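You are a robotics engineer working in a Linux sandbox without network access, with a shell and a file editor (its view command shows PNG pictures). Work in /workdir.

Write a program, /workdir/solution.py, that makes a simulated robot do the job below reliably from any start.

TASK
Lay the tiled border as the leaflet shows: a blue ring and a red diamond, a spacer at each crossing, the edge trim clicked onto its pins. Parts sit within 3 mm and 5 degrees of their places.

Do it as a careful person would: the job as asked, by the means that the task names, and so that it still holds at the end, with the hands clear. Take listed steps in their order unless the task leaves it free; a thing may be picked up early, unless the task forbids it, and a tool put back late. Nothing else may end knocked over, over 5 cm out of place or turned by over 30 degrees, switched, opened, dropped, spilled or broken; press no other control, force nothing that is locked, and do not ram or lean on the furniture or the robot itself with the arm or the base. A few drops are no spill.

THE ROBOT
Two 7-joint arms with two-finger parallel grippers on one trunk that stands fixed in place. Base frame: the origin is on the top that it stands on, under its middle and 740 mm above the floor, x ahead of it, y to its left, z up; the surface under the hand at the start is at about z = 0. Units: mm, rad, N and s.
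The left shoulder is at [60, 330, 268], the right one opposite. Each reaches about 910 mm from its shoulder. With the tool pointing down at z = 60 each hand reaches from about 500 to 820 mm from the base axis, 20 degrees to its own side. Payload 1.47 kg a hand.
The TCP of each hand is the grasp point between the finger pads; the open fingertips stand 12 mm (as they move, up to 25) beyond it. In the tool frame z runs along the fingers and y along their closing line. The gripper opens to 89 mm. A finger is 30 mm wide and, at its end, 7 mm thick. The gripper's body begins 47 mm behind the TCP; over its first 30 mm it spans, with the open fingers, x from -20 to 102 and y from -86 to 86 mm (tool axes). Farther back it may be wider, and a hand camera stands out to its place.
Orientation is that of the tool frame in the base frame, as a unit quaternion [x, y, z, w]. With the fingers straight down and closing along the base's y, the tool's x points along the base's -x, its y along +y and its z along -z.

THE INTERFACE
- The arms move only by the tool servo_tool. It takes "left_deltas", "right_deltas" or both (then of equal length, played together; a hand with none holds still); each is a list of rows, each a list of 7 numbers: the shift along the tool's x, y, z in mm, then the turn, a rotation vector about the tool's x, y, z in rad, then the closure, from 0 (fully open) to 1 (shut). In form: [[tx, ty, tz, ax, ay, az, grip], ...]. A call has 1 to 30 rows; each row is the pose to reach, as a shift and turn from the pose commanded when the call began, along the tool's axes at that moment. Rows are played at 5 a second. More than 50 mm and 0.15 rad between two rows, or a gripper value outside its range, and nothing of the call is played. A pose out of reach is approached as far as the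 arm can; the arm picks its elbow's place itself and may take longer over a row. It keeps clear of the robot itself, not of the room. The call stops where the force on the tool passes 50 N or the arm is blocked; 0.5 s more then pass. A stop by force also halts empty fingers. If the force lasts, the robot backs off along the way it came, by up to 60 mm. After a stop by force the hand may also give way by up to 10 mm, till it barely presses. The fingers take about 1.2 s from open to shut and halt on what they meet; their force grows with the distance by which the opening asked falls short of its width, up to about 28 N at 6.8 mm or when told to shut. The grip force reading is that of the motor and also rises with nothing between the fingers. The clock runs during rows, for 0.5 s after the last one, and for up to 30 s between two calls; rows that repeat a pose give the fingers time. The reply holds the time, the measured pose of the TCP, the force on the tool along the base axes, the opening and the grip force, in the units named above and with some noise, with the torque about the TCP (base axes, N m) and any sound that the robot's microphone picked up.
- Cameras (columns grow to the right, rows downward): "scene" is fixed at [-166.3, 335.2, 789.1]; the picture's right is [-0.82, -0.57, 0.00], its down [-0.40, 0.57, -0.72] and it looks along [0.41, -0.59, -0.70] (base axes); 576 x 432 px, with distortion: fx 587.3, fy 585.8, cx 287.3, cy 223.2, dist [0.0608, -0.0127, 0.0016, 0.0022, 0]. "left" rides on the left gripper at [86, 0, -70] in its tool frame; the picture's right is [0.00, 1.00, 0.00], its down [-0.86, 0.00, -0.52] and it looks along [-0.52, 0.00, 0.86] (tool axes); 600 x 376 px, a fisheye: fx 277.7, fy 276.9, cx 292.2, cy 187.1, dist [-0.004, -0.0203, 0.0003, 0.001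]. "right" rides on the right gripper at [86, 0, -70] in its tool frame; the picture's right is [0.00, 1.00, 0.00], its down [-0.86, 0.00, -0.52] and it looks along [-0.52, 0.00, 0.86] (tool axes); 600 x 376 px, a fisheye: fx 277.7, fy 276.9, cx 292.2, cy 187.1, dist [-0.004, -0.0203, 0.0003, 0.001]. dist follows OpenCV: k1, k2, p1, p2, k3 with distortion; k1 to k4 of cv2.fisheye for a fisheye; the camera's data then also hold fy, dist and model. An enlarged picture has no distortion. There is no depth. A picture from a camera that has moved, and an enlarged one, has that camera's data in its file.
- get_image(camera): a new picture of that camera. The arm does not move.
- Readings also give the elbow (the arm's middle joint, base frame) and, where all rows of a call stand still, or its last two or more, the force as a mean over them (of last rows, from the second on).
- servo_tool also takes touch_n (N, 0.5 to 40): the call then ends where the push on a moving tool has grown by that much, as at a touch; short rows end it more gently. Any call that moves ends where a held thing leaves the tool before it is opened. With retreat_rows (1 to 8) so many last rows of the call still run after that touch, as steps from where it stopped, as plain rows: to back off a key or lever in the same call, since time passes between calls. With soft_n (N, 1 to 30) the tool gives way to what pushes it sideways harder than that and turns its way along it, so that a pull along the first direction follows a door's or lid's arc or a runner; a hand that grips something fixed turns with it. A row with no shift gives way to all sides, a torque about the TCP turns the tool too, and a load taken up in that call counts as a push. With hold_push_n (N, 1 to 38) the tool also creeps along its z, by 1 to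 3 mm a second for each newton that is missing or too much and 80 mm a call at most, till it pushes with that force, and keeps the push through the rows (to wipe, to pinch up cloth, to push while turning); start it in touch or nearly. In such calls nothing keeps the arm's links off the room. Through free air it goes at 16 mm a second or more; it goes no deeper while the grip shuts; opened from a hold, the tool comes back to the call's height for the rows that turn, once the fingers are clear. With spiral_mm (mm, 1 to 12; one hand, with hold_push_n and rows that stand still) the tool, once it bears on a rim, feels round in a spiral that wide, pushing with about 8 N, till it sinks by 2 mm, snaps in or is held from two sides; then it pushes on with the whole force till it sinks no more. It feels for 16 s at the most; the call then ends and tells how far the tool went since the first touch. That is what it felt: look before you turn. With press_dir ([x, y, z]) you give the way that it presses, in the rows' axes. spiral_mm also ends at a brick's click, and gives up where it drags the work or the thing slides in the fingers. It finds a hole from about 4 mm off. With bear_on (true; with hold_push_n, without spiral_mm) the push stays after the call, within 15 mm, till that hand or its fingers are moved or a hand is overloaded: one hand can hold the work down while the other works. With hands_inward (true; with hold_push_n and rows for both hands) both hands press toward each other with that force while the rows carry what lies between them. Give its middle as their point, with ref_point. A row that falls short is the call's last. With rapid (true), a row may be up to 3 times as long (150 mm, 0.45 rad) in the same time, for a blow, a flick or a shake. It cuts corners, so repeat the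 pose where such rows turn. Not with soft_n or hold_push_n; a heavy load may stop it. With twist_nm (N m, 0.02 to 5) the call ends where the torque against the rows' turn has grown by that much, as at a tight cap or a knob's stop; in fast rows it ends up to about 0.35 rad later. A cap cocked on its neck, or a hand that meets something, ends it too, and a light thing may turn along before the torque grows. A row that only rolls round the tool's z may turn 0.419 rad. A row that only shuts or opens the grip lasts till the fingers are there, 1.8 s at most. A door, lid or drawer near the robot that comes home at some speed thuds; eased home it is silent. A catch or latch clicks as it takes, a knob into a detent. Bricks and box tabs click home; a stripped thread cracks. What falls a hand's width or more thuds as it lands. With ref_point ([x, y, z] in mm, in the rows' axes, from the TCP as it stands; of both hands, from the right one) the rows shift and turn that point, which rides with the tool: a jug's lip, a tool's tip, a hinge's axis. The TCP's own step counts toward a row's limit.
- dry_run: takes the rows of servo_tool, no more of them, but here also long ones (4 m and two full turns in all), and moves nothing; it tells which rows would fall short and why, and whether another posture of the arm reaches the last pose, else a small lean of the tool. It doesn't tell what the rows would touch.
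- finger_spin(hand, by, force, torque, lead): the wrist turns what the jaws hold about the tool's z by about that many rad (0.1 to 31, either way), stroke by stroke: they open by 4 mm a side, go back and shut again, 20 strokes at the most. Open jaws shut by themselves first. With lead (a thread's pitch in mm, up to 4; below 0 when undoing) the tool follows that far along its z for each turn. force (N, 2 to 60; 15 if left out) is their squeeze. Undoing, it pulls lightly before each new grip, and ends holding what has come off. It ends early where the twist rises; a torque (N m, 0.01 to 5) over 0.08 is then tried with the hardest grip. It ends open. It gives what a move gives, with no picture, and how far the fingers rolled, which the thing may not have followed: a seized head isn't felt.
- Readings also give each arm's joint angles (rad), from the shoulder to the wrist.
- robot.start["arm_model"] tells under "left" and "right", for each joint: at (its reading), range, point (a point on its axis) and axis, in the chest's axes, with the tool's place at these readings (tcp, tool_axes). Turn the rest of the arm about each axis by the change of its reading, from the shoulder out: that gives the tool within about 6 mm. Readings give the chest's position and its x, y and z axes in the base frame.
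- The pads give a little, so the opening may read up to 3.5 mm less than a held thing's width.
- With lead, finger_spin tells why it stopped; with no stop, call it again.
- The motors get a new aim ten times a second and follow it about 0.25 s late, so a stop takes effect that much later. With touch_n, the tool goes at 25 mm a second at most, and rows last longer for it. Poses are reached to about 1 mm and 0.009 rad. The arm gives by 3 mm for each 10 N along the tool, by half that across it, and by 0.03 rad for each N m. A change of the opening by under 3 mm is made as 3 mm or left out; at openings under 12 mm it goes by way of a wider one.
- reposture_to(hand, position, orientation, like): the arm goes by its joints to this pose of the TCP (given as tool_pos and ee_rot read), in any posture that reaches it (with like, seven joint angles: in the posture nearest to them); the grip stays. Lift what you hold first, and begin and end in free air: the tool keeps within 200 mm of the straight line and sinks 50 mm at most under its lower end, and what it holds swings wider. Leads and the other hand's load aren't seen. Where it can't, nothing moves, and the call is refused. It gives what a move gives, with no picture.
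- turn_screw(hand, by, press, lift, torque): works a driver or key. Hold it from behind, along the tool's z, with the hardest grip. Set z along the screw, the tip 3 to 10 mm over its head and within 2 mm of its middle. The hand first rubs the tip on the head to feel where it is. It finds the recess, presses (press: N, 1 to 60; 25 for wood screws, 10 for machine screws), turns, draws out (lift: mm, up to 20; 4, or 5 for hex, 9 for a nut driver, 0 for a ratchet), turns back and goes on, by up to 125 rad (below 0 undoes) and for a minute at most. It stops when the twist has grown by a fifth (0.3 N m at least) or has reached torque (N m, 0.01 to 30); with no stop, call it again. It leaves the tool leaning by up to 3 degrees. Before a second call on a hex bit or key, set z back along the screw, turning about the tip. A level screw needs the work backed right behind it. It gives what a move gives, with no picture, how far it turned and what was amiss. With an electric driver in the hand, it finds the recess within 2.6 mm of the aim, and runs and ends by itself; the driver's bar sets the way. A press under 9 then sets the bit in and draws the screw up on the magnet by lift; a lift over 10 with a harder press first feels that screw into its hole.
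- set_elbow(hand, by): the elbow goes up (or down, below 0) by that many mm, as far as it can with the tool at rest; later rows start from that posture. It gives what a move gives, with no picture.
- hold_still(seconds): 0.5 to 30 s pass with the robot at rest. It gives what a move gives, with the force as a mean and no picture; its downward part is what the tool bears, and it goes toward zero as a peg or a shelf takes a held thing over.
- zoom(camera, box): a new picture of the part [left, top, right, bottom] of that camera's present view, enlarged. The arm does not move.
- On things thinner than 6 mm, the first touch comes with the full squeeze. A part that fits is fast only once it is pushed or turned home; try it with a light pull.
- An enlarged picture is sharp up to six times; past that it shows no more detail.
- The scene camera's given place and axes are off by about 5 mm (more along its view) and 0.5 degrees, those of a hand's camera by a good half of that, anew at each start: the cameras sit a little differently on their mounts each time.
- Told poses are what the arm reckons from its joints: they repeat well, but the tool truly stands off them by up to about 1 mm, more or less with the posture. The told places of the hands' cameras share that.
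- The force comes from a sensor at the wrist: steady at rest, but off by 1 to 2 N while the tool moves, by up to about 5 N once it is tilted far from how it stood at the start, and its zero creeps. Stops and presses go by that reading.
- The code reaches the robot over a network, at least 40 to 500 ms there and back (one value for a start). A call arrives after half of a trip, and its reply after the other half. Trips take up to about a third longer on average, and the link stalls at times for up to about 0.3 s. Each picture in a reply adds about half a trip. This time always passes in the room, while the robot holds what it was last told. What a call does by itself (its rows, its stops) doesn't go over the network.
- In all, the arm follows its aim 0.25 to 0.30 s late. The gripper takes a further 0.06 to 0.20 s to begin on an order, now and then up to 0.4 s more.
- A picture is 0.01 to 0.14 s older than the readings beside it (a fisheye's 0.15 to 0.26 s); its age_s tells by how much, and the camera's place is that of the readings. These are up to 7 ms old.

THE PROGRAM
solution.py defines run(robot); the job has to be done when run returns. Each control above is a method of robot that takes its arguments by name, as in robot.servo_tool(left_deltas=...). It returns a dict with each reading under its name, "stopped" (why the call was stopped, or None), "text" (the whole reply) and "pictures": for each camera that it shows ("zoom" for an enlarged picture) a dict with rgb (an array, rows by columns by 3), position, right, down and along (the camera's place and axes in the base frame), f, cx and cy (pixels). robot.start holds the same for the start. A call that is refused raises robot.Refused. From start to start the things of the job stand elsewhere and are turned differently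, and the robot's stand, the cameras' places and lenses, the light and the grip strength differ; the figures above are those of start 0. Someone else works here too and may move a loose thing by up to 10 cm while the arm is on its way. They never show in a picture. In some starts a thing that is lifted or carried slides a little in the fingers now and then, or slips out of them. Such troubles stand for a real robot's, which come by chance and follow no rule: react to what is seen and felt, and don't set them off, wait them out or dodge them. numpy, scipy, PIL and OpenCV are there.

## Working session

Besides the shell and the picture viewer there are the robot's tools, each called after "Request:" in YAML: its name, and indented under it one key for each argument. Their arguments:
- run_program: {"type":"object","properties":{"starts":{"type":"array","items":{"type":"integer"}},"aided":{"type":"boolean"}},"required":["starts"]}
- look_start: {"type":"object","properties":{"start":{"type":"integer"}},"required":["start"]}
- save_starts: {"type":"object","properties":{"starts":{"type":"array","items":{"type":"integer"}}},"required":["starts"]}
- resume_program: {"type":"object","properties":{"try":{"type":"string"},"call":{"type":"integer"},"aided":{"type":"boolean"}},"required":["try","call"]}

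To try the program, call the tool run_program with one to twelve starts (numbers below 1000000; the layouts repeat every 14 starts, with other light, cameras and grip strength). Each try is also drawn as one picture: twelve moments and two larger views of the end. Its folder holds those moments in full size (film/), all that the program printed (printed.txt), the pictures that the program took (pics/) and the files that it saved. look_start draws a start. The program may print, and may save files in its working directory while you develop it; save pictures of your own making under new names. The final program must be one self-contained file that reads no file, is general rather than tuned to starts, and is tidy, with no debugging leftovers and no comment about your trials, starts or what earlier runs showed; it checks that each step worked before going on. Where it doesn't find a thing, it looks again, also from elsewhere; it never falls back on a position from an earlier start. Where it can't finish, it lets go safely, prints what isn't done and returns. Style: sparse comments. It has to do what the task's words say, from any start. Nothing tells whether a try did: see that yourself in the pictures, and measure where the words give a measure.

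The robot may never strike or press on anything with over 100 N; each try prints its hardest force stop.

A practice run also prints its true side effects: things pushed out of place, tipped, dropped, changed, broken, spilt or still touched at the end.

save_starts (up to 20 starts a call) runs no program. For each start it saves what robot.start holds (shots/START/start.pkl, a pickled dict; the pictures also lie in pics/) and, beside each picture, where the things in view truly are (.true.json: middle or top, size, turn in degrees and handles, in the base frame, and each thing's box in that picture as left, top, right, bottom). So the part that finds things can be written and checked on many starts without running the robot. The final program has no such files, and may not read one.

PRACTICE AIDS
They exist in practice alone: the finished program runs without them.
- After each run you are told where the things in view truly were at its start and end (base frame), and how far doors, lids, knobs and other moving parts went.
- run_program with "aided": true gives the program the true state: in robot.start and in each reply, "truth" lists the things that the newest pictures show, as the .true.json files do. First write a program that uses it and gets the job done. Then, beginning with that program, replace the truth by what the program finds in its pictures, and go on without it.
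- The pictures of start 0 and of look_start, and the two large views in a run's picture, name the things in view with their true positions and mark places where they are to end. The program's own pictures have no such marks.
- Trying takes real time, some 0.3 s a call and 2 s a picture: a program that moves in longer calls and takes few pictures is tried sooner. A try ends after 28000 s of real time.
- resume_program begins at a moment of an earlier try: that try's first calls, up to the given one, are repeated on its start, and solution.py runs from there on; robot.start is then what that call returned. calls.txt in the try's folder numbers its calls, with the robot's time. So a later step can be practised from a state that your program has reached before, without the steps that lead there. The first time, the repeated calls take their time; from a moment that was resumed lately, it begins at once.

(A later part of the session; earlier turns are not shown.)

```bash
cd /workdir; ls; cat tmp/base2.py; ls tmp runs
```

```text
pics
runs
shots
solution.py
start0
tmp
import numpy as np, cv2, json, pickle
from scipy.spatial.transform import Rotation as Rot
DOWN = np.diag([-1.0, 1.0, -1.0])
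D = np.radians
def frame(q):
    return Rot.from_rotvec([0, 0, q[3]]).as_matrix() @ Rot.from_rotvec([q[4], q[5], 0]).as_matrix() @ DOWN
def pose(x, y, z, yaw, rx=0.0, ry=0.0):
    return np.array([x, y, z, yaw, rx, ry], float)
def unframe(p, R, near):
    M = R @ DOWN
    yaw = np.arctan2(M[1, 0] - M[0, 1], M[0, 0] + M[1, 1])
    yaw += 2 * np.pi * round((near - yaw) / (2 * np.pi))
    t = Rot.from_matrix(Rot.from_rotvec([0, 0, -yaw]).as_matrix() @ M).as_rotvec()
    return pose(*p, yaw, t[0], t[1])
class Arm:
    def __init__(s, robot, side):
        s.robot, s.side, s.grip = robot, side, 0.0
        s.cmd = pose(0, 0, 0, 0)
        s.take(robot.start)
    def take(s, r):
        s.r = r
        s.q = unframe(r[s.side + '_tool_pos'], Rot.from_quat(r[s.side + '_ee_rot']).as_matrix(), s.cmd[3])
        s.p, s.R = s.q[:3], frame(s.q)
        if np.abs(s.q - s.cmd)[:3].max() > 1.5 or np.abs(s.q - s.cmd)[3:].max() > 0.015: s.cmd = s.q.copy()
        return r
    def rows(s, path, start=None):
        start = s.cmd if start is None else start
        R0 = frame(start)
        return [[*map(float, R0.T @ (q[:3] - start[:3])), *map(float, Rot.from_matrix(R0.T @ frame(q)).as_rotvec()), float(s.grip)] for q in path]
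    def dense(s, way, step, turn):
        a, out = s.cmd, []
        for b in way:
            n = int(max(1, np.ceil(np.linalg.norm((b - a)[:3]) / step), np.ceil(np.linalg.norm((b - a)[3:]) / turn)))
            out += [a + (b - a) * k / n for k in range(1, n + 1)]; a = b
        return out
    def go(s, *way, grip=None, step=40, turn=0.14, settle=2, **kw):
        if grip is not None: s.grip = grip
        path = s.dense(way, step, turn); path += [path[-1]] * settle
        for k in range(0, len(path), 21):
            part = path[k:k + 21]
            rows = s.rows(part); s.cmd = part[-1].copy()
            r = s.take(s.robot.servo_tool(**{s.side + '_deltas': rows}, **kw))
            if r['stopped'] or 'out of reach' in r['text']: print('STOP', short(r)); break
        return r
    def dry(s, *way):
        return s.robot.dry_run(**{s.side + '_deltas': s.rows(s.dense(way, 400, 1.0))})['text']
    def info(s):
        return f"{s.side} {np.round(s.p,1)} yaw {np.degrees(s.q[3]):.1f} j {s.r[s.side + '_joint angles']} elbow {s.r[s.side + '_elbow']}"
def short(r):
    return ' | '.join(l for l in r['text'].split('\n') if not l.startswith(('left_', 'right_', 'chest', 'time')))
def save(name, pic):
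    cv2.imwrite(name + '.png', pic['rgb'][:, :, ::-1])
    pickle.dump(pic, open(name + '.pkl', 'wb'))
CAM_P = np.array([86.0, 0, -70])
CAM_R = np.array([[0, 1, 0], [-0.8552, 0, -0.5184], [-0.5184, 0, 0.8552]]).T
PICS = {}
def fish_px(arm, P):
    pic = arm.robot.start['pictures'][arm.side]
    q = (np.atleast_2d(P) - (arm.p + arm.R @ CAM_P)) @ (arm.R @ CAM_R)
    r = np.hypot(q[:, 0], q[:, 1]); th = np.arctan2(r, q[:, 2]); k = pic['dist']
    td = th * (1 + k[0]*th**2 + k[1]*th**4 + k[2]*th**6 + k[3]*th**8)
    return np.c_[pic['cx'] + pic['f'] * td * q[:, 0] / r, pic['cy'] + pic['fy'] * td * q[:, 1] / r]
def snap(arm, name, c=None, h=None):
    if c is None: pic = arm.robot.get_image(camera=arm.side)['pictures'][arm.side]
    else:
        P = np.array(c, float) + np.array(h, float) * np.array([[a, b, d] for a in (-1, 0, 1) for b in (-1, 0, 1) for d in (-1, 1)])
        u = fish_px(arm, P)
        b = [max(0, u[:, 0].min()), max(0, u[:, 1].min()), min(600, u[:, 0].max()), min(376, u[:, 1].max())]
        pic = arm.robot.zoom(camera=arm.side, box=[int(v) for v in b])['pictures']['zoom']
    pic['q'] = arm.q.copy(); pic['opening'] = arm.r[arm.side + '_opening']; pic['side'] = arm.side
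    save(name, pic)
def G(o): return 1 - (o + 0.3) / 88.9
runs:
002_start1
003_start0
004_start0
005_start6
006_start0
007_start14
007_start15
007_start16
007_start17
007_start18
007_start19
007_start20
008_start21
008_start22
008_start23
008_start24
008_start25
008_start26
008_start27
010_start0
011_start0

tmp:
base.py
base2.py
g1.png
g2.png
grid.py
m_left0.png
m_left1.png
m_right0.png
m_right1.png
m_scene0.png
m_scene1.png
meas.pkl
meas.py
meas2.py
meas3.py
mont.py
o0.png
o1.png
o10.png
o11.png
o2.png
o3.png
o4.png
o5.png
o6.png
o7.png
o8.png
o9.png
ortho.py
```

```bash
cd /workdir; cat tmp/ortho.py; cat tmp/grid.py; ls tmp/meas*; cat $(ls -t tmp/meas*.py | head -1); cat solution.py | head -150
```

```text
import pickle,glob,cv2,numpy as np,sys
def project(pic,P):
    q=(P-pic['position'])@np.c_[pic['right'],pic['down'],pic['along']]
    r=np.hypot(q[...,0],q[...,1])+1e-9;th=np.arctan2(r,q[...,2]);k=pic['dist']
    td=th*(1+k[0]*th**2+k[1]*th**4+k[2]*th**6+k[3]*th**8)
    return pic['cx']+pic['f']*td*q[...,0]/r,pic['cy']+pic['fy']*td*q[...,1]/r
X,Y=np.meshgrid(np.arange(700,-20,-2.),np.arange(300,-780,-2.),indexing='ij')
def ortho(pic,z=12):
    u,v=project(pic,np.dstack([X,Y,X*0+z]));return cv2.remap(pic['rgb'],u.astype('f'),v.astype('f'),cv2.INTER_LINEAR)[:,:,::-1].copy()
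s=sys.argv[1]
V=pickle.load(open(glob.glob(f'runs/00[78]_start{s}/views.pkl')[0],'rb'))
ims=[]
for n,p in V.items():
    o=ortho(p);cv2.putText(o,n,(5,25),0,0.9,(0,255,255),2);ims.append(o)
ims+=[ims[0]*0]*2
cv2.imwrite('tmp/g1.png',np.vstack([np.hstack(ims[k:k+3]) for k in (0,3,6)]))
import sys, cv2, numpy as np
out, cols, rot = sys.argv[1], int(sys.argv[2]), int(sys.argv[3])
ims=[cv2.imread(f) for f in sys.argv[4:]]
if rot: ims=[i[::-1,::-1] for i in ims]
h=max(i.shape[0] for i in ims); w=max(i.shape[1] for i in ims)
o=np.zeros((h*((len(ims)+cols-1)//cols),w*cols,3),np.uint8)
for k,i in enumerate(ims):
    o[k//cols*h:k//cols*h+i.shape[0], k%cols*w:k%cols*w+i.shape[1]]=i
cv2.imwrite(out,o)
tmp/meas.pkl
tmp/meas.py
tmp/meas2.py
tmp/meas3.py
import sys; sys.path.insert(0,'tmp')
from meas import *
x,nv=pickle.load(open('tmp/meas.pkl','rb')); he=x[nv:nv+8]; dps=x[nv+8:].reshape(-1,3)
def toB(P): return (P-[x[0],x[1],0])@Rot.from_euler('z',x[2]/100).as_matrix()
def tri(obs):
    f=lambda P: np.concatenate([proj(pics[names.index(n)],P[None],he,dps[names.index(n)])[0][0]-u for n,u in obs])
    r=least_squares(f,[300,-200,10.]); print(toB(r.x).round(2),r.fun.round(1)); return r.x
print()
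tri([('p0',(352,130)),('p1',(95.5,285)),('p2',(125.5,370))])
tri([('p0',(350,77)),('p1',(106,240)),('p2',(130,300))])
a=tri([('t0',(195.3,62)),('t2',(84.5,280.5)),('t4',(119,450))]);b=tri([('t0',(557,96)),('t2',(269.5,36.5)),('t5',(20.5,238))]);print(np.linalg.norm(a-b))
import numpy as np, cv2, json, pickle
from scipy.spatial.transform import Rotation as Rot
DOWN = np.diag([-1.0, 1.0, -1.0])
D = np.radians
def frame(q):
    return Rot.from_rotvec([0, 0, q[3]]).as_matrix() @ Rot.from_rotvec([q[4], q[5], 0]).as_matrix() @ DOWN
def pose(x, y, z, yaw, rx=0.0, ry=0.0):
    return np.array([x, y, z, yaw, rx, ry], float)
def unframe(p, R, near):
    M = R @ DOWN
    yaw = np.arctan2(M[1, 0] - M[0, 1], M[0, 0] + M[1, 1])
    yaw += 2 * np.pi * round((near - yaw) / (2 * np.pi))
    t = Rot.from_matrix(Rot.from_rotvec([0, 0, -yaw]).as_matrix() @ M).as_rotvec()
    return pose(*p, yaw, t[0], t[1])
class Arm:
    def __init__(s, robot, side):
        s.robot, s.side, s.grip = robot, side, 0.0
        s.cmd = pose(0, 0, 0, 0)
        s.take(robot.start)
    def take(s, r):
        s.r = r
        s.q = unframe(r[s.side + '_tool_pos'], Rot.from_quat(r[s.side + '_ee_rot']).as_matrix(), s.cmd[3])
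        s.p, s.R = s.q[:3], frame(s.q)
        if np.abs(s.q - s.cmd)[:3].max() > 1.5 or np.abs(s.q - s.cmd)[3:].max() > 0.015: s.cmd = s.q.copy()
        return r
    def rows(s, path, start=None):
        start = s.cmd if start is None else start
        R0 = frame(start)
        return [[*map(float, R0.T @ (q[:3] - start[:3])), *map(float, Rot.from_matrix(R0.T @ frame(q)).as_rotvec()), float(s.grip)] for q in path]
    def dense(s, way, step, turn):
        a, out = s.cmd, []
        for b in way:
            n = int(max(1, np.ceil(np.linalg.norm((b - a)[:3]) / step), np.ceil(np.linalg.norm((b - a)[3:]) / turn)))
            out += [a + (b - a) * k / n for k in range(1, n + 1)]; a = b
        return out
    def go(s, *way, grip=None, step=40, turn=0.14, settle=2, **kw):
        if grip is not None: s.grip = grip
        path = s.dense(way, step, turn); path += [path[-1]] * settle
        for k in range(0, len(path), 21):
            part = path[k:k + 21]
            rows = s.rows(part); s.cmd = part[-1].copy()
            r = s.take(s.robot.servo_tool(**{s.side + '_deltas': rows}, **kw))
            if r['stopped'] or 'out of reach' in r['text']: print('STOP', short(r)); break
        return r
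    def dry(s, *way):
        return s.robot.dry_run(**{s.side + '_deltas': s.rows(s.dense(way, 400, 1.0))})['text']
    def info(s):
        return f"{s.side} {np.round(s.p,1)} yaw {np.degrees(s.q[3]):.1f} j {s.r[s.side + '_joint angles']} elbow {s.r[s.side + '_elbow']}"
def short(r):
    return ' | '.join(l for l in r['text'].split('\n') if not l.startswith(('left_', 'right_', 'chest', 'time')))
def save(name, pic):
    cv2.imwrite(name + '.png', pic['rgb'][:, :, ::-1])
    pickle.dump(pic, open(name + '.pkl', 'wb'))
CAM_P = np.array([86.0, 0, -70])
CAM_R = np.array([[0, 1, 0], [-0.8552, 0, -0.5184], [-0.5184, 0, 0.8552]]).T
PICS = {}
def fish_px(arm, P):
    pic = arm.robot.start['pictures'][arm.side]
    q = (np.atleast_2d(P) - (arm.p + arm.R @ CAM_P)) @ (arm.R @ CAM_R)
    r = np.hypot(q[:, 0], q[:, 1]); th = np.arctan2(r, q[:, 2]); k = pic['dist']
    td = th * (1 + k[0]*th**2 + k[1]*th**4 + k[2]*th**6 + k[3]*th**8)
    return np.c_[pic['cx'] + pic['f'] * td * q[:, 0] / r, pic['cy'] + pic['fy'] * td * q[:, 1] / r]
def snap(arm, name, c=None, h=None):
    if c is None: pic = arm.robot.get_image(camera=arm.side)['pictures'][arm.side]
    else:
        P = np.array(c, float) + np.array(h, float) * np.array([[a, b, d] for a in (-1, 0, 1) for b in (-1, 0, 1) for d in (-1, 1)])
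        u = fish_px(arm, P)
        b = [max(0, u[:, 0].min()), max(0, u[:, 1].min()), min(600, u[:, 0].max()), min(376, u[:, 1].max())]
        pic = arm.robot.zoom(camera=arm.side, box=[int(v) for v in b])['pictures']['zoom']
    pic['q'] = arm.q.copy(); pic['opening'] = arm.r[arm.side + '_opening']; pic['side'] = arm.side
    save(name, pic)
def G(o): return 1 - (o + 0.3) / 88.9
def run(robot):
    L = Arm(robot, 'left'); L.cmd[3] = D(270); L.take(robot.start); L.grip = 1.0
    def say(t, a):
        r = a.r; s = a.side
        print(t, r['time_s'], np.round(a.p, 1), 'F', r[s + '_ft_force'], 'T', r[s + '_wrist_torque'], '|'.join(x for x in short(r).split('|') if 'joints allow' not in x)[:200])
    say('start', L)
    for f in (20, 28, 33, 38):
        L.take(robot.servo_tool(left_deltas=[[0, 0, 0, 0, 0, 0, 1.0]] * 10, hold_push_n=f, soft_n=3)); say(f'hold {f}', L)
    print(L.r.keys())
    for k in range(12):
        L.go(L.cmd - pose(0, 0, 3, 0), step=3, settle=3, soft_n=3); say('push', L)
        if L.r['left_ft_force'][2] > 42 or L.r['stopped']: break
    L.go(L.q + pose(0, 0, 50, 0), step=10)
```

```bash
cd /workdir; cat tmp/meas.py; ls runs/010_start0; python3 -c "
import json
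for s in range(14):
    d=json.load(open(f'shots/{s}/pics/000_scene.true.json'))
    T={}
    for c in ['scene','left','right']:
        for t in json.load(open(f'shots/{s}/pics/000_{c}.true.json'))['things']:
            T[t['name']]=t
    if s==0: print(list(T.values())[0])
    print(s, '; '.join(f\"{n} {[round(v) for v in t['centre'][:2]]} {round(t['yaw'])}\" for n,t in sorted(T.items())))
"
```

```text
import numpy as np, cv2, pickle, sys
from scipy.spatial.transform import Rotation as Rot
from scipy.optimize import least_squares
from scipy.ndimage import map_coordinates, gaussian_filter
R='runs/004_start0/'
names=['t0','t1','t2','t3','t4','t5','t7','t8','t9','p0','p1','p2']
pics=[pickle.load(open(R+n+'.pkl','rb')) for n in names]
for p in pics:
    p['A']=np.c_[p['right'],p['down'],p['along']]
    U,_,V=np.linalg.svd(p['A']); p['A']=U@V
    p['g']=gaussian_filter(p['rgb'].astype(float),(0.8,0.8,0))
def proj(p,P,he,dp=np.zeros(3)):
    A=p['A']@Rot.from_rotvec(he[3:6]/100).as_matrix(); c=p['position']+p['A']@he[:3]+dp
    q=(P-c)@A
    return np.c_[p['cx']+he[6]+p['f']*q[:,0]/q[:,2],p['cy']+he[7]+p['f']*q[:,1]/q[:,2]],c
def ray(p,u,z):
    d=p['A']@np.array([(u[0]-p['cx'])/p['f'],(u[1]-p['cy'])/p['f'],1]); return p['position']+d*(z-p['position'][2])/d[2]
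if __name__=='__main__':
  for u,z in [((59,163),10),((562,161),10),((492,438),10),((126,439),10),((101,237),18),((114,237),18),((505,236),18),((519,236),18),((300,414),18),((300,425),18),((151,221),15),((467,220),15)]:
    print(u,ray(pics[0],u,z).round(1))
  def tri(obs):
    f=lambda P: np.concatenate([proj(pics[names.index(n)],P[None],np.zeros(8))[0][0]-u for n,u in obs])
    r=least_squares(f,[300,-200,10.]); print(r.x.round(1),r.fun.round(1))
  tri([('t0',(562,161)),('t2',(325,62)),('t4',(44,163)),('t5',(60,188))])
  tri([('t0',(492,438)),('t2',(502,291)),('t4',(453,163)),('t5',(465,97))])
  tri([('t0',(505,236)),('t2',(339,155)),('t4',(141,237)),('t5',(159,242))])
blue_h.pkl
blue_h.png
cal0.pkl
cal0.png
cal1.pkl
cal1.png
cal2.pkl
cal2.png
calls.txt
drag0.pkl
drag0.png
drag1.pkl
drag1.png
drag2.pkl
drag2.png
drag3.pkl
drag3.png
drag4.pkl
drag4.png
film
film.png
lcal0.pkl
lcal0.png
lcal1.pkl
lcal1.png
lcal2.pkl
lcal2.png
log.txt
pics
printed.txt
red_h.pkl
red_h.png
red_in.pkl
red_in.png
red_inw.pkl
red_inw.png
red_inz.pkl
red_inz.png
red_rel.pkl
red_rel.png
red_set.pkl
red_set.png
solution.py
sp_h.pkl
sp_h.png
sp_in.pkl
sp_in.png
sp_inw.pkl
sp_inw.png
tr_end.pkl
tr_end.png
tr_h.pkl
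tr_h.png
tr_hw.pkl
tr_hw.png
tr_in.pkl
tr_in.png
tr_inh.pkl
tr_inh.png
tr_inw.pkl
tr_inw.png
tr_rel.pkl
tr_rel.png
tr_set.pkl
tr_set.png
{'name': 'blue cement tile', 'centre': [194.0, -414.0, 8.0], 'size': [50.0, 50.0, 16.0], 'yaw': -179.0, 'tilt': 0, 'foot_top_z': [0.0, 16.0], 'box': [338, -82, 408, -31]}
0 blue cement tile [194, -414] -179; brass bonnet [190, 205] -90; chrome cover dome [275, 190] -90; front edge trim [189, -198] -94; green cross spacer [215, -47] -63; leaflet [562, -228] -92; red cement tile [383, 71] -107; red handwheel [360, 230] -90
1 blue cement tile [219, -443] -177; brass bonnet [190, 205] -90; chrome cover dome [275, 190] -90; front edge trim [196, -228] -90; green cross spacer [143, 91] -64; leaflet [533, -273] -91; red cement tile [385, 53] -94; red handwheel [360, 230] -90
2 blue cement tile [220, -417] -151; brass bonnet [190, 205] -90; chrome cover dome [275, 190] -90; front edge trim [166, -216] -87; green cross spacer [205, 109] -76; leaflet [551, -165] -84; red cement tile [370, 91] -105; red handwheel [360, 230] -90
3 blue cement tile [219, -467] -179; brass bonnet [190, 205] -90; chrome cover dome [275, 190] -90; front edge trim [169, -177] -86; green cross spacer [75, -66] -75; leaflet [531, -225] -90; red cement tile [447, 53] -59; red handwheel [360, 230] -90
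4 blue cement tile [238, -504] -165; brass bonnet [240, 155] -90; chrome cover dome [325, 140] -90; front edge trim [178, -249] -80; green cross spacer [155, -6] -50; leaflet [601, -320] -95; red cement tile [579, -60] -93; red handwheel [410, 180] -90
5 blue cement tile [176, -417] 164; brass bonnet [190, 205] -90; chrome cover dome [275, 190] -90; front edge trim [180, -258] -95; green cross spacer [109, 23] -92; leaflet [560, -195] -93; red cement tile [396, 49] -91; red handwheel [360, 230] -90
6 blue cement tile [100, -458] -143; brass bonnet [190, 105] -90; chrome cover dome [275, 90] -90; front edge trim [160, -284] -98; green cross spacer [153, -123] -74; leaflet [552, -287] -89; red cement tile [424, -20] -61; red handwheel [360, 130] -90
7 blue cement tile [170, -449] -176; brass bonnet [240, 155] -90; chrome cover dome [325, 140] -90; front edge trim [209, -248] -85; green cross spacer [228, 22] -79; leaflet [602, -254] -92; red cement tile [462, 26] -101; red handwheel [410, 180] -90
8 blue cement tile [275, -525] 173; brass bonnet [240, 155] -90; chrome cover dome [325, 140] -90; front edge trim [216, -349] -73; green cross spacer [235, -102] -66; leaflet [606, -275] -90; red cement tile [496, -13] -51; red handwheel [410, 180] -90
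9 blue cement tile [189, -448] -146; brass bonnet [190, 205] -90; chrome cover dome [275, 190] -90; front edge trim [155, -281] -89; green cross spacer [153, 54] -42; leaflet [555, -197] -91; red cement tile [373, 101] -86; red handwheel [360, 230] -90
10 blue cement tile [186, -441] 176; brass bonnet [190, 205] -90; chrome cover dome [275, 190] -90; front edge trim [157, -267] -89; green cross spacer [223, 14] -59; leaflet [545, -223] -92; red cement tile [413, 47] -79; red handwheel [360, 230] -90
11 blue cement tile [189, -425] 158; brass bonnet [190, 205] -90; chrome cover dome [275, 190] -90; front edge trim [170, -235] -92; green cross spacer [164, -1] -72; leaflet [571, -302] -90; red cement tile [407, 65] -99; red handwheel [360, 230] -90
12 blue cement tile [173, -526] 168; blue index button [270, 175] -90; chrome cover dome [275, 90] -90; front edge trim [156, -315] -82; green cross spacer [255, -76] -85; leaflet [555, -344] -85; red cement tile [410, -35] -112; red handwheel [360, 130] -90
13 blue cement tile [195, -476] -170; brass bonnet [240, 155] -90; chrome cover dome [325, 140] -90; front edge trim [179, -264] -91; green cross spacer [154, -11] -41; leaflet [600, -250] -96; red cement tile [472, 17] -107; red handwheel [410, 180] -90
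```

View /workdir/start0/pics/000_scene.png

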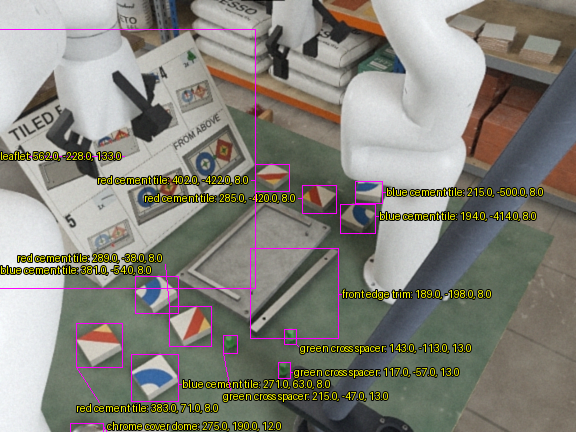

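```bash
cd /workdir; cat > tmp/truth.py <<'E'
import json,numpy as np
def truth(s):
    T=[]
    for c in ['scene','left','right']:
        for t in json.load(open(f'/workdir/shots/{s}/pics/000_{c}.true.json'))['things']:
            if not any(u['name']==t['name'] and np.hypot(u['centre'][0]-t['centre'][0],u['centre'][1]-t['centre'][1])<3 for u in T): T.append(t)
    return T
E
cat > tmp/map.py <<'E'
import sys;sys.path.insert(0,'tmp')
from truth import *
import cv2
ims=[]
for s in range(14,28):
    im=np.full((270,400,3),255,np.uint8)
    def P(x,y): return (int((300-y)*0.4),int((660-x)*0.4))
    for t in truth(s):
        a=np.radians(t['yaw']);R=np.array([[np.cos(a),-np.sin(a)],[np.sin(a),np.cos(a)]])
        c=np.array(t['centre'][:2]);h=np.array(t['size'][:2])/2
        pts=[P(*(c+R@(h*k))) for k in [(1,1),(1,-1),(-1,-1),(-1,1)]]
        col=(255,0,0) if 'blue c' in t['name'] else (0,0,255) if 'red c' in t['name'] else (0,160,0) if 'spacer' in t['name'] else (90,90,90)
        cv2.polylines(im,[np.array(pts)],True,col,1)
    cv2.circle(im,P(60,-330),25,(0,0,0),1);cv2.circle(im,P(0,0),12,(0,0,0),1)
    cv2.putText(im,f'{s} ({s%14}) n={len([t for t in truth(s) if "tile" in t["name"]])}',(250,20),0,0.5,(0,0,0),1)
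    cv2.rectangle(im,(0,0),(399,269),(200,200,200))
    ims.append(im)
ims+=[ims[0]*0]*2
cv2.imwrite('tmp/g1.png',np.vstack([np.hstack(ims[k:k+4]) for k in range(0,16,4)]))
E
python3 tmp/map.py; python3 tmp/grid.py tmp/g2.png 3 0 runs/010_start0/{blue_h,red_h,red_in,red_set,cal0,drag4}.png
```

```text
(no output)
```

View /workdir/tmp/g1.png

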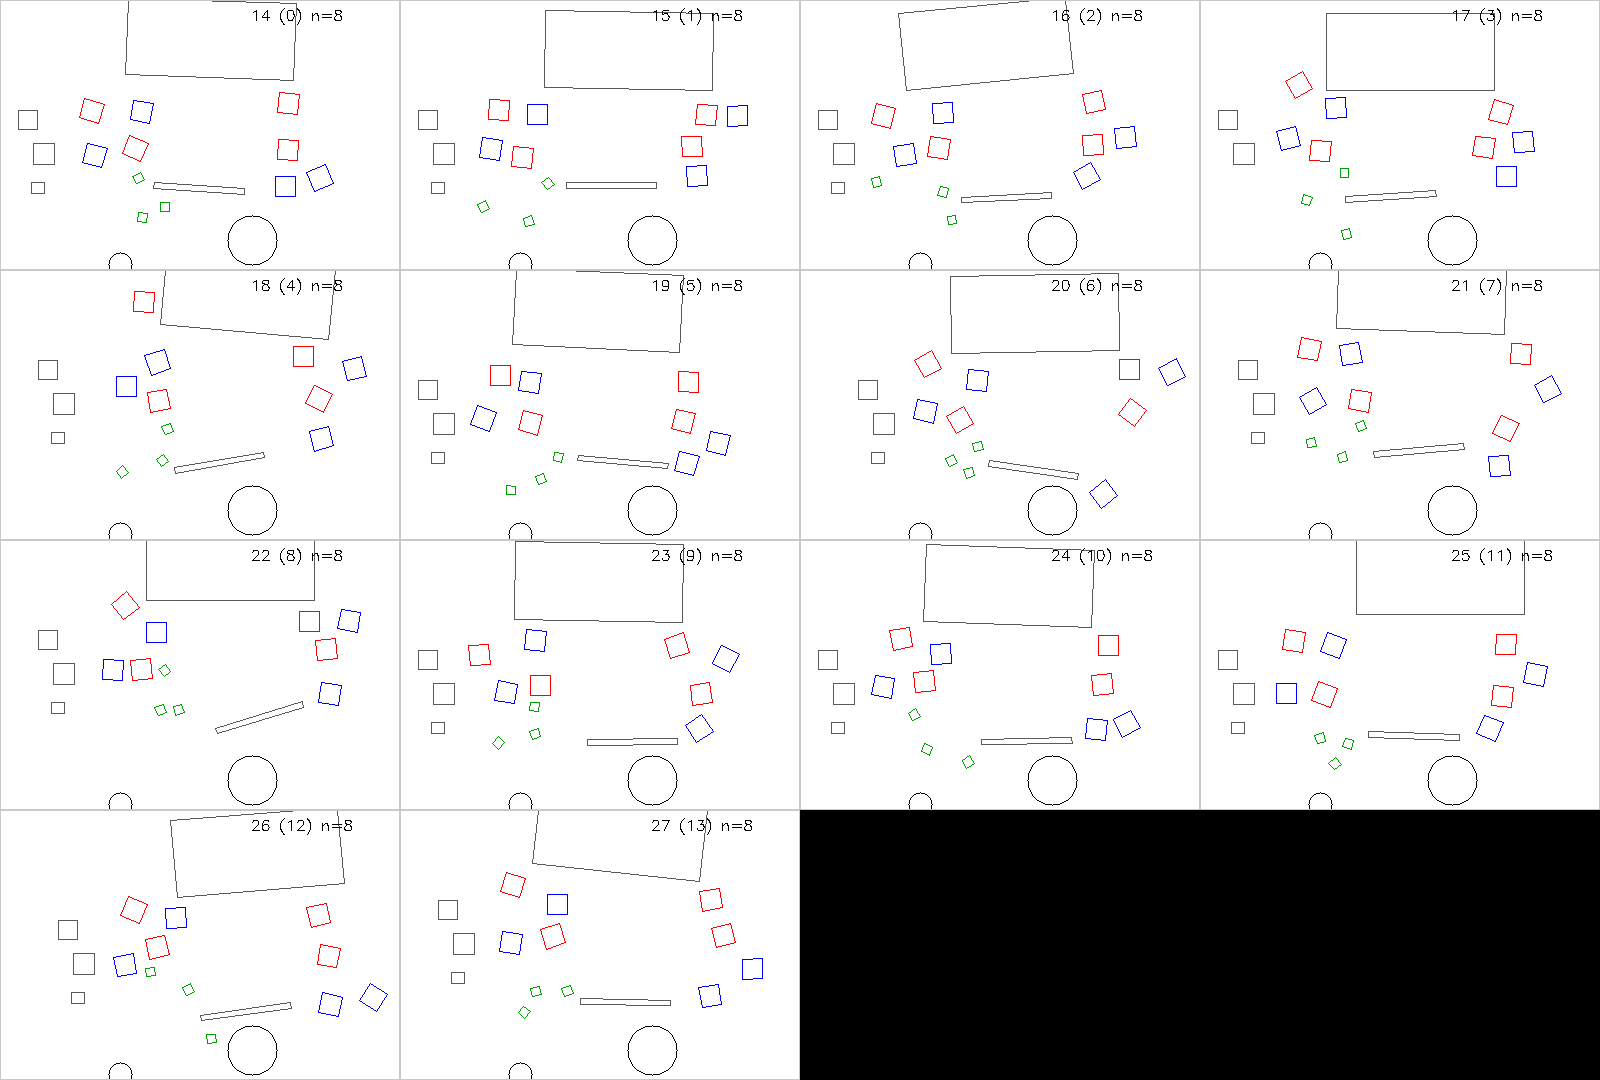

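View /workdir/tmp/g2.png

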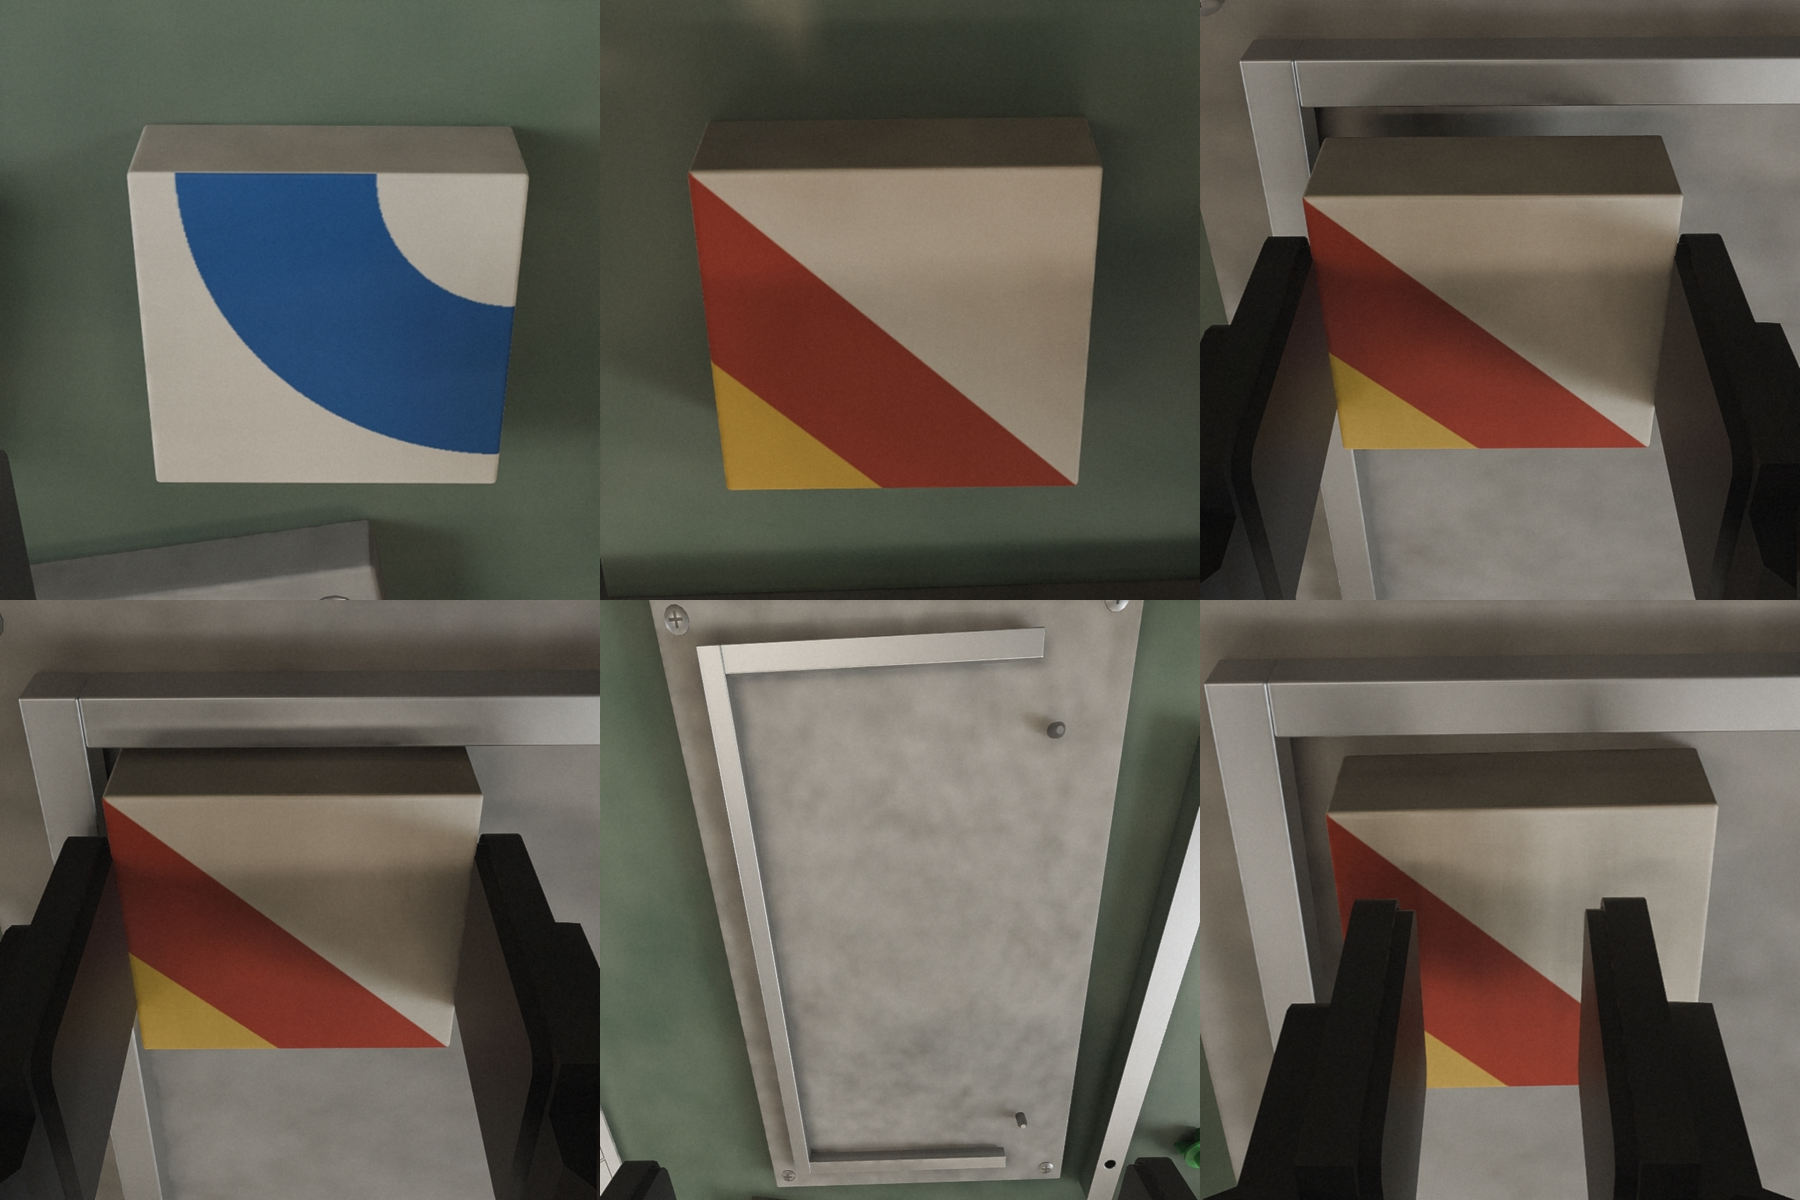

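```bash
cd /workdir; df -h . | tail -1; du -sh runs/010_start0; ls runs/010_start0/pics | head -8; cat runs/010_start0/pics/$(ls runs/010_start0/pics | grep zoom.json | head -1); echo; head -5 runs/010_start0/calls.txt | cut -c1-200; python3 -c "
import pickle,numpy as np
p=pickle.load(open('runs/010_start0/red_in.pkl','rb'));print({k:v for k,v in p.items() if k!='rgb'})
p=pickle.load(open('runs/010_start0/red_inw.pkl','rb'));print({k:v for k,v in p.items() if k!='rgb'})
s=pickle.load(open('shots/0/start.pkl','rb'));print(s.keys()); print(s['arm_model'])
"; python3 tmp/grid.py tmp/g2.png 3 0 runs/004_start0/{s0,s2,s4}.png runs/010_start0/{tr_in,tr_inw,red_inw}.png
```

```text
/dev/vda        252G  1.8G   80G   3% /
57M	runs/010_start0
000_left.json
000_left.png
000_right.json
000_right.png
000_scene.json
000_scene.png
004_zoom.json
004_zoom.png
{"position": [301.3, -317.3, 239.7], "right": [-0.9993, 0.0358, -0.0046], "down": [0.0283, 0.8572, 0.5143], "along": [0.0223, 0.5139, -0.8576], "f": 535.0, "cx": 301.8, "cy": 465.0, "age_s": 0.209}
1 3.9 s servo_tool
2 7.4 s servo_tool
3 7.6 s zoom
4 11.2 s servo_tool
5 11.4 s zoom
{'position': array([ 328.9, -395. ,  126.9]), 'right': array([-1.0e+00, -2.5e-03,  9.0e-04]), 'down': array([-0.0017,  0.8577,  0.5142]), 'along': array([-0.002 ,  0.5142, -0.8577]), 'f': 787.2, 'cx': 300.6, 'cy': 147.5, 'age_s': 0.21, 'q': array([ 3.28300000e+02, -3.08200000e+02,  5.71000000e+01,  1.57220975e+00,
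        1.41642116e-03,  4.23927462e-03]), 'opening': 50.0, 'side': 'right'}
{'position': array([ 328.9, -395. ,  126.9]), 'right': array([-1.0e+00, -2.5e-03,  9.0e-04]), 'down': array([-0.0017,  0.8577,  0.5142]), 'along': array([-0.002 ,  0.5142, -0.8577]), 'f': 277.7, 'cx': 292.2, 'cy': 187.1, 'fy': 276.9, 'dist': array([-0.004 , -0.0203,  0.0003,  0.001 ]), 'model': 'fisheye', 'age_s': 0.212, 'q': array([ 3.28300000e+02, -3.08200000e+02,  5.71000000e+01,  1.57220975e+00,
        1.41642116e-03,  4.23927462e-03]), 'opening': 50.0, 'side': 'right'}
dict_keys(['stopped', 'text', 'time_s', 'left_tool_pos', 'left_ee_rot', 'left_ft_force', 'left_wrist_torque', 'left_opening', 'left_grip_force', 'left_joint angles', 'left_elbow', 'right_tool_pos', 'right_ee_rot', 'right_ft_force', 'right_wrist_torque', 'right_opening', 'right_grip_force', 'right_joint angles', 'right_elbow', 'chest position', 'chest axes', 'pictures', 'arm_model'])
{'left': {'at': [0.77877, 0.08325, 0.08692, 1.69297, -0.00785, 1.36485, -2.27434], 'range': [[-3.05433, 3.05433], [-2.02458, 2.05949], [-3.05433, 3.05433], [-0.05236, 3.15905], [-3.05433, 3.05433], [-1.65806, 3.10669], [-3.05433, 3.05433]], 'point': [[60.0, 330.0, 0.0], [60.0, 330.0, 0.0], [77.4, 312.9, 292.0], [111.2, 273.0, 287.7], [338.9, 5.7, 293.8], [338.9, 5.7, 293.8], [388.2, -52.2, 196.8]], 'axis': [[0.0, 0.0, -1.0], [0.7024, 0.7117, 0.0], [-0.0592, 0.0585, -0.9965], [0.7614, 0.6483, -0.0072], [-0.6336, 0.7464, 0.2038], [0.7624, 0.6471, 0.0005], [-0.0008, 0.0002, 1.0]], 'slides': [False, False, False, False, False, False, False], 'tcp': [388.3, -52.3, 47.0], 'tool_axes': [[-1.0, -0.0002, -0.0008], [-0.0002, 1.0, -0.0002], [0.0008, -0.0002, -1.0]]}, 'right': {'at': [-1.20271, -0.41294, 0.65555, 2.31553, 0.26843, 1.17286, 2.44765], 'range':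 [[-3.05433, 3.05433], [-2.02458, 2.05949], [-3.05433, 3.05433], [-0.05236, 3.15905], [-3.05433, 3.05433], [-1.65806, 3.10669], [-3.05433, 3.05433]], 'point': [[60.0, -330.0, 0.0], [60.0, -330.0, 0.0], [17.7, -220.3, 268.4], [61.3, -244.4, 285.1], [339.2, -449.3, 221.5], [339.2, -449.3, 221.5], [397.6, -498.0, 124.5]], 'axis': [[0.0, 0.0, 1.0], [0.933, 0.3599, 0.0], [-0.1444, 0.3744, 0.916], [0.5386, 0.8063, -0.2446], [0.7082, -0.5905, -0.387], [0.6404, 0.768, 0.0], [0.0004, -0.0003, -1.0]], 'slides': [False, False, False, False, False, False, False], 'tcp': [397.7, -498.1, -25.3], 'tool_axes': [[-1.0, 0.001, -0.0004], [0.001, 1.0, -0.0003], [0.0004, -0.0003, -1.0]]}}
```

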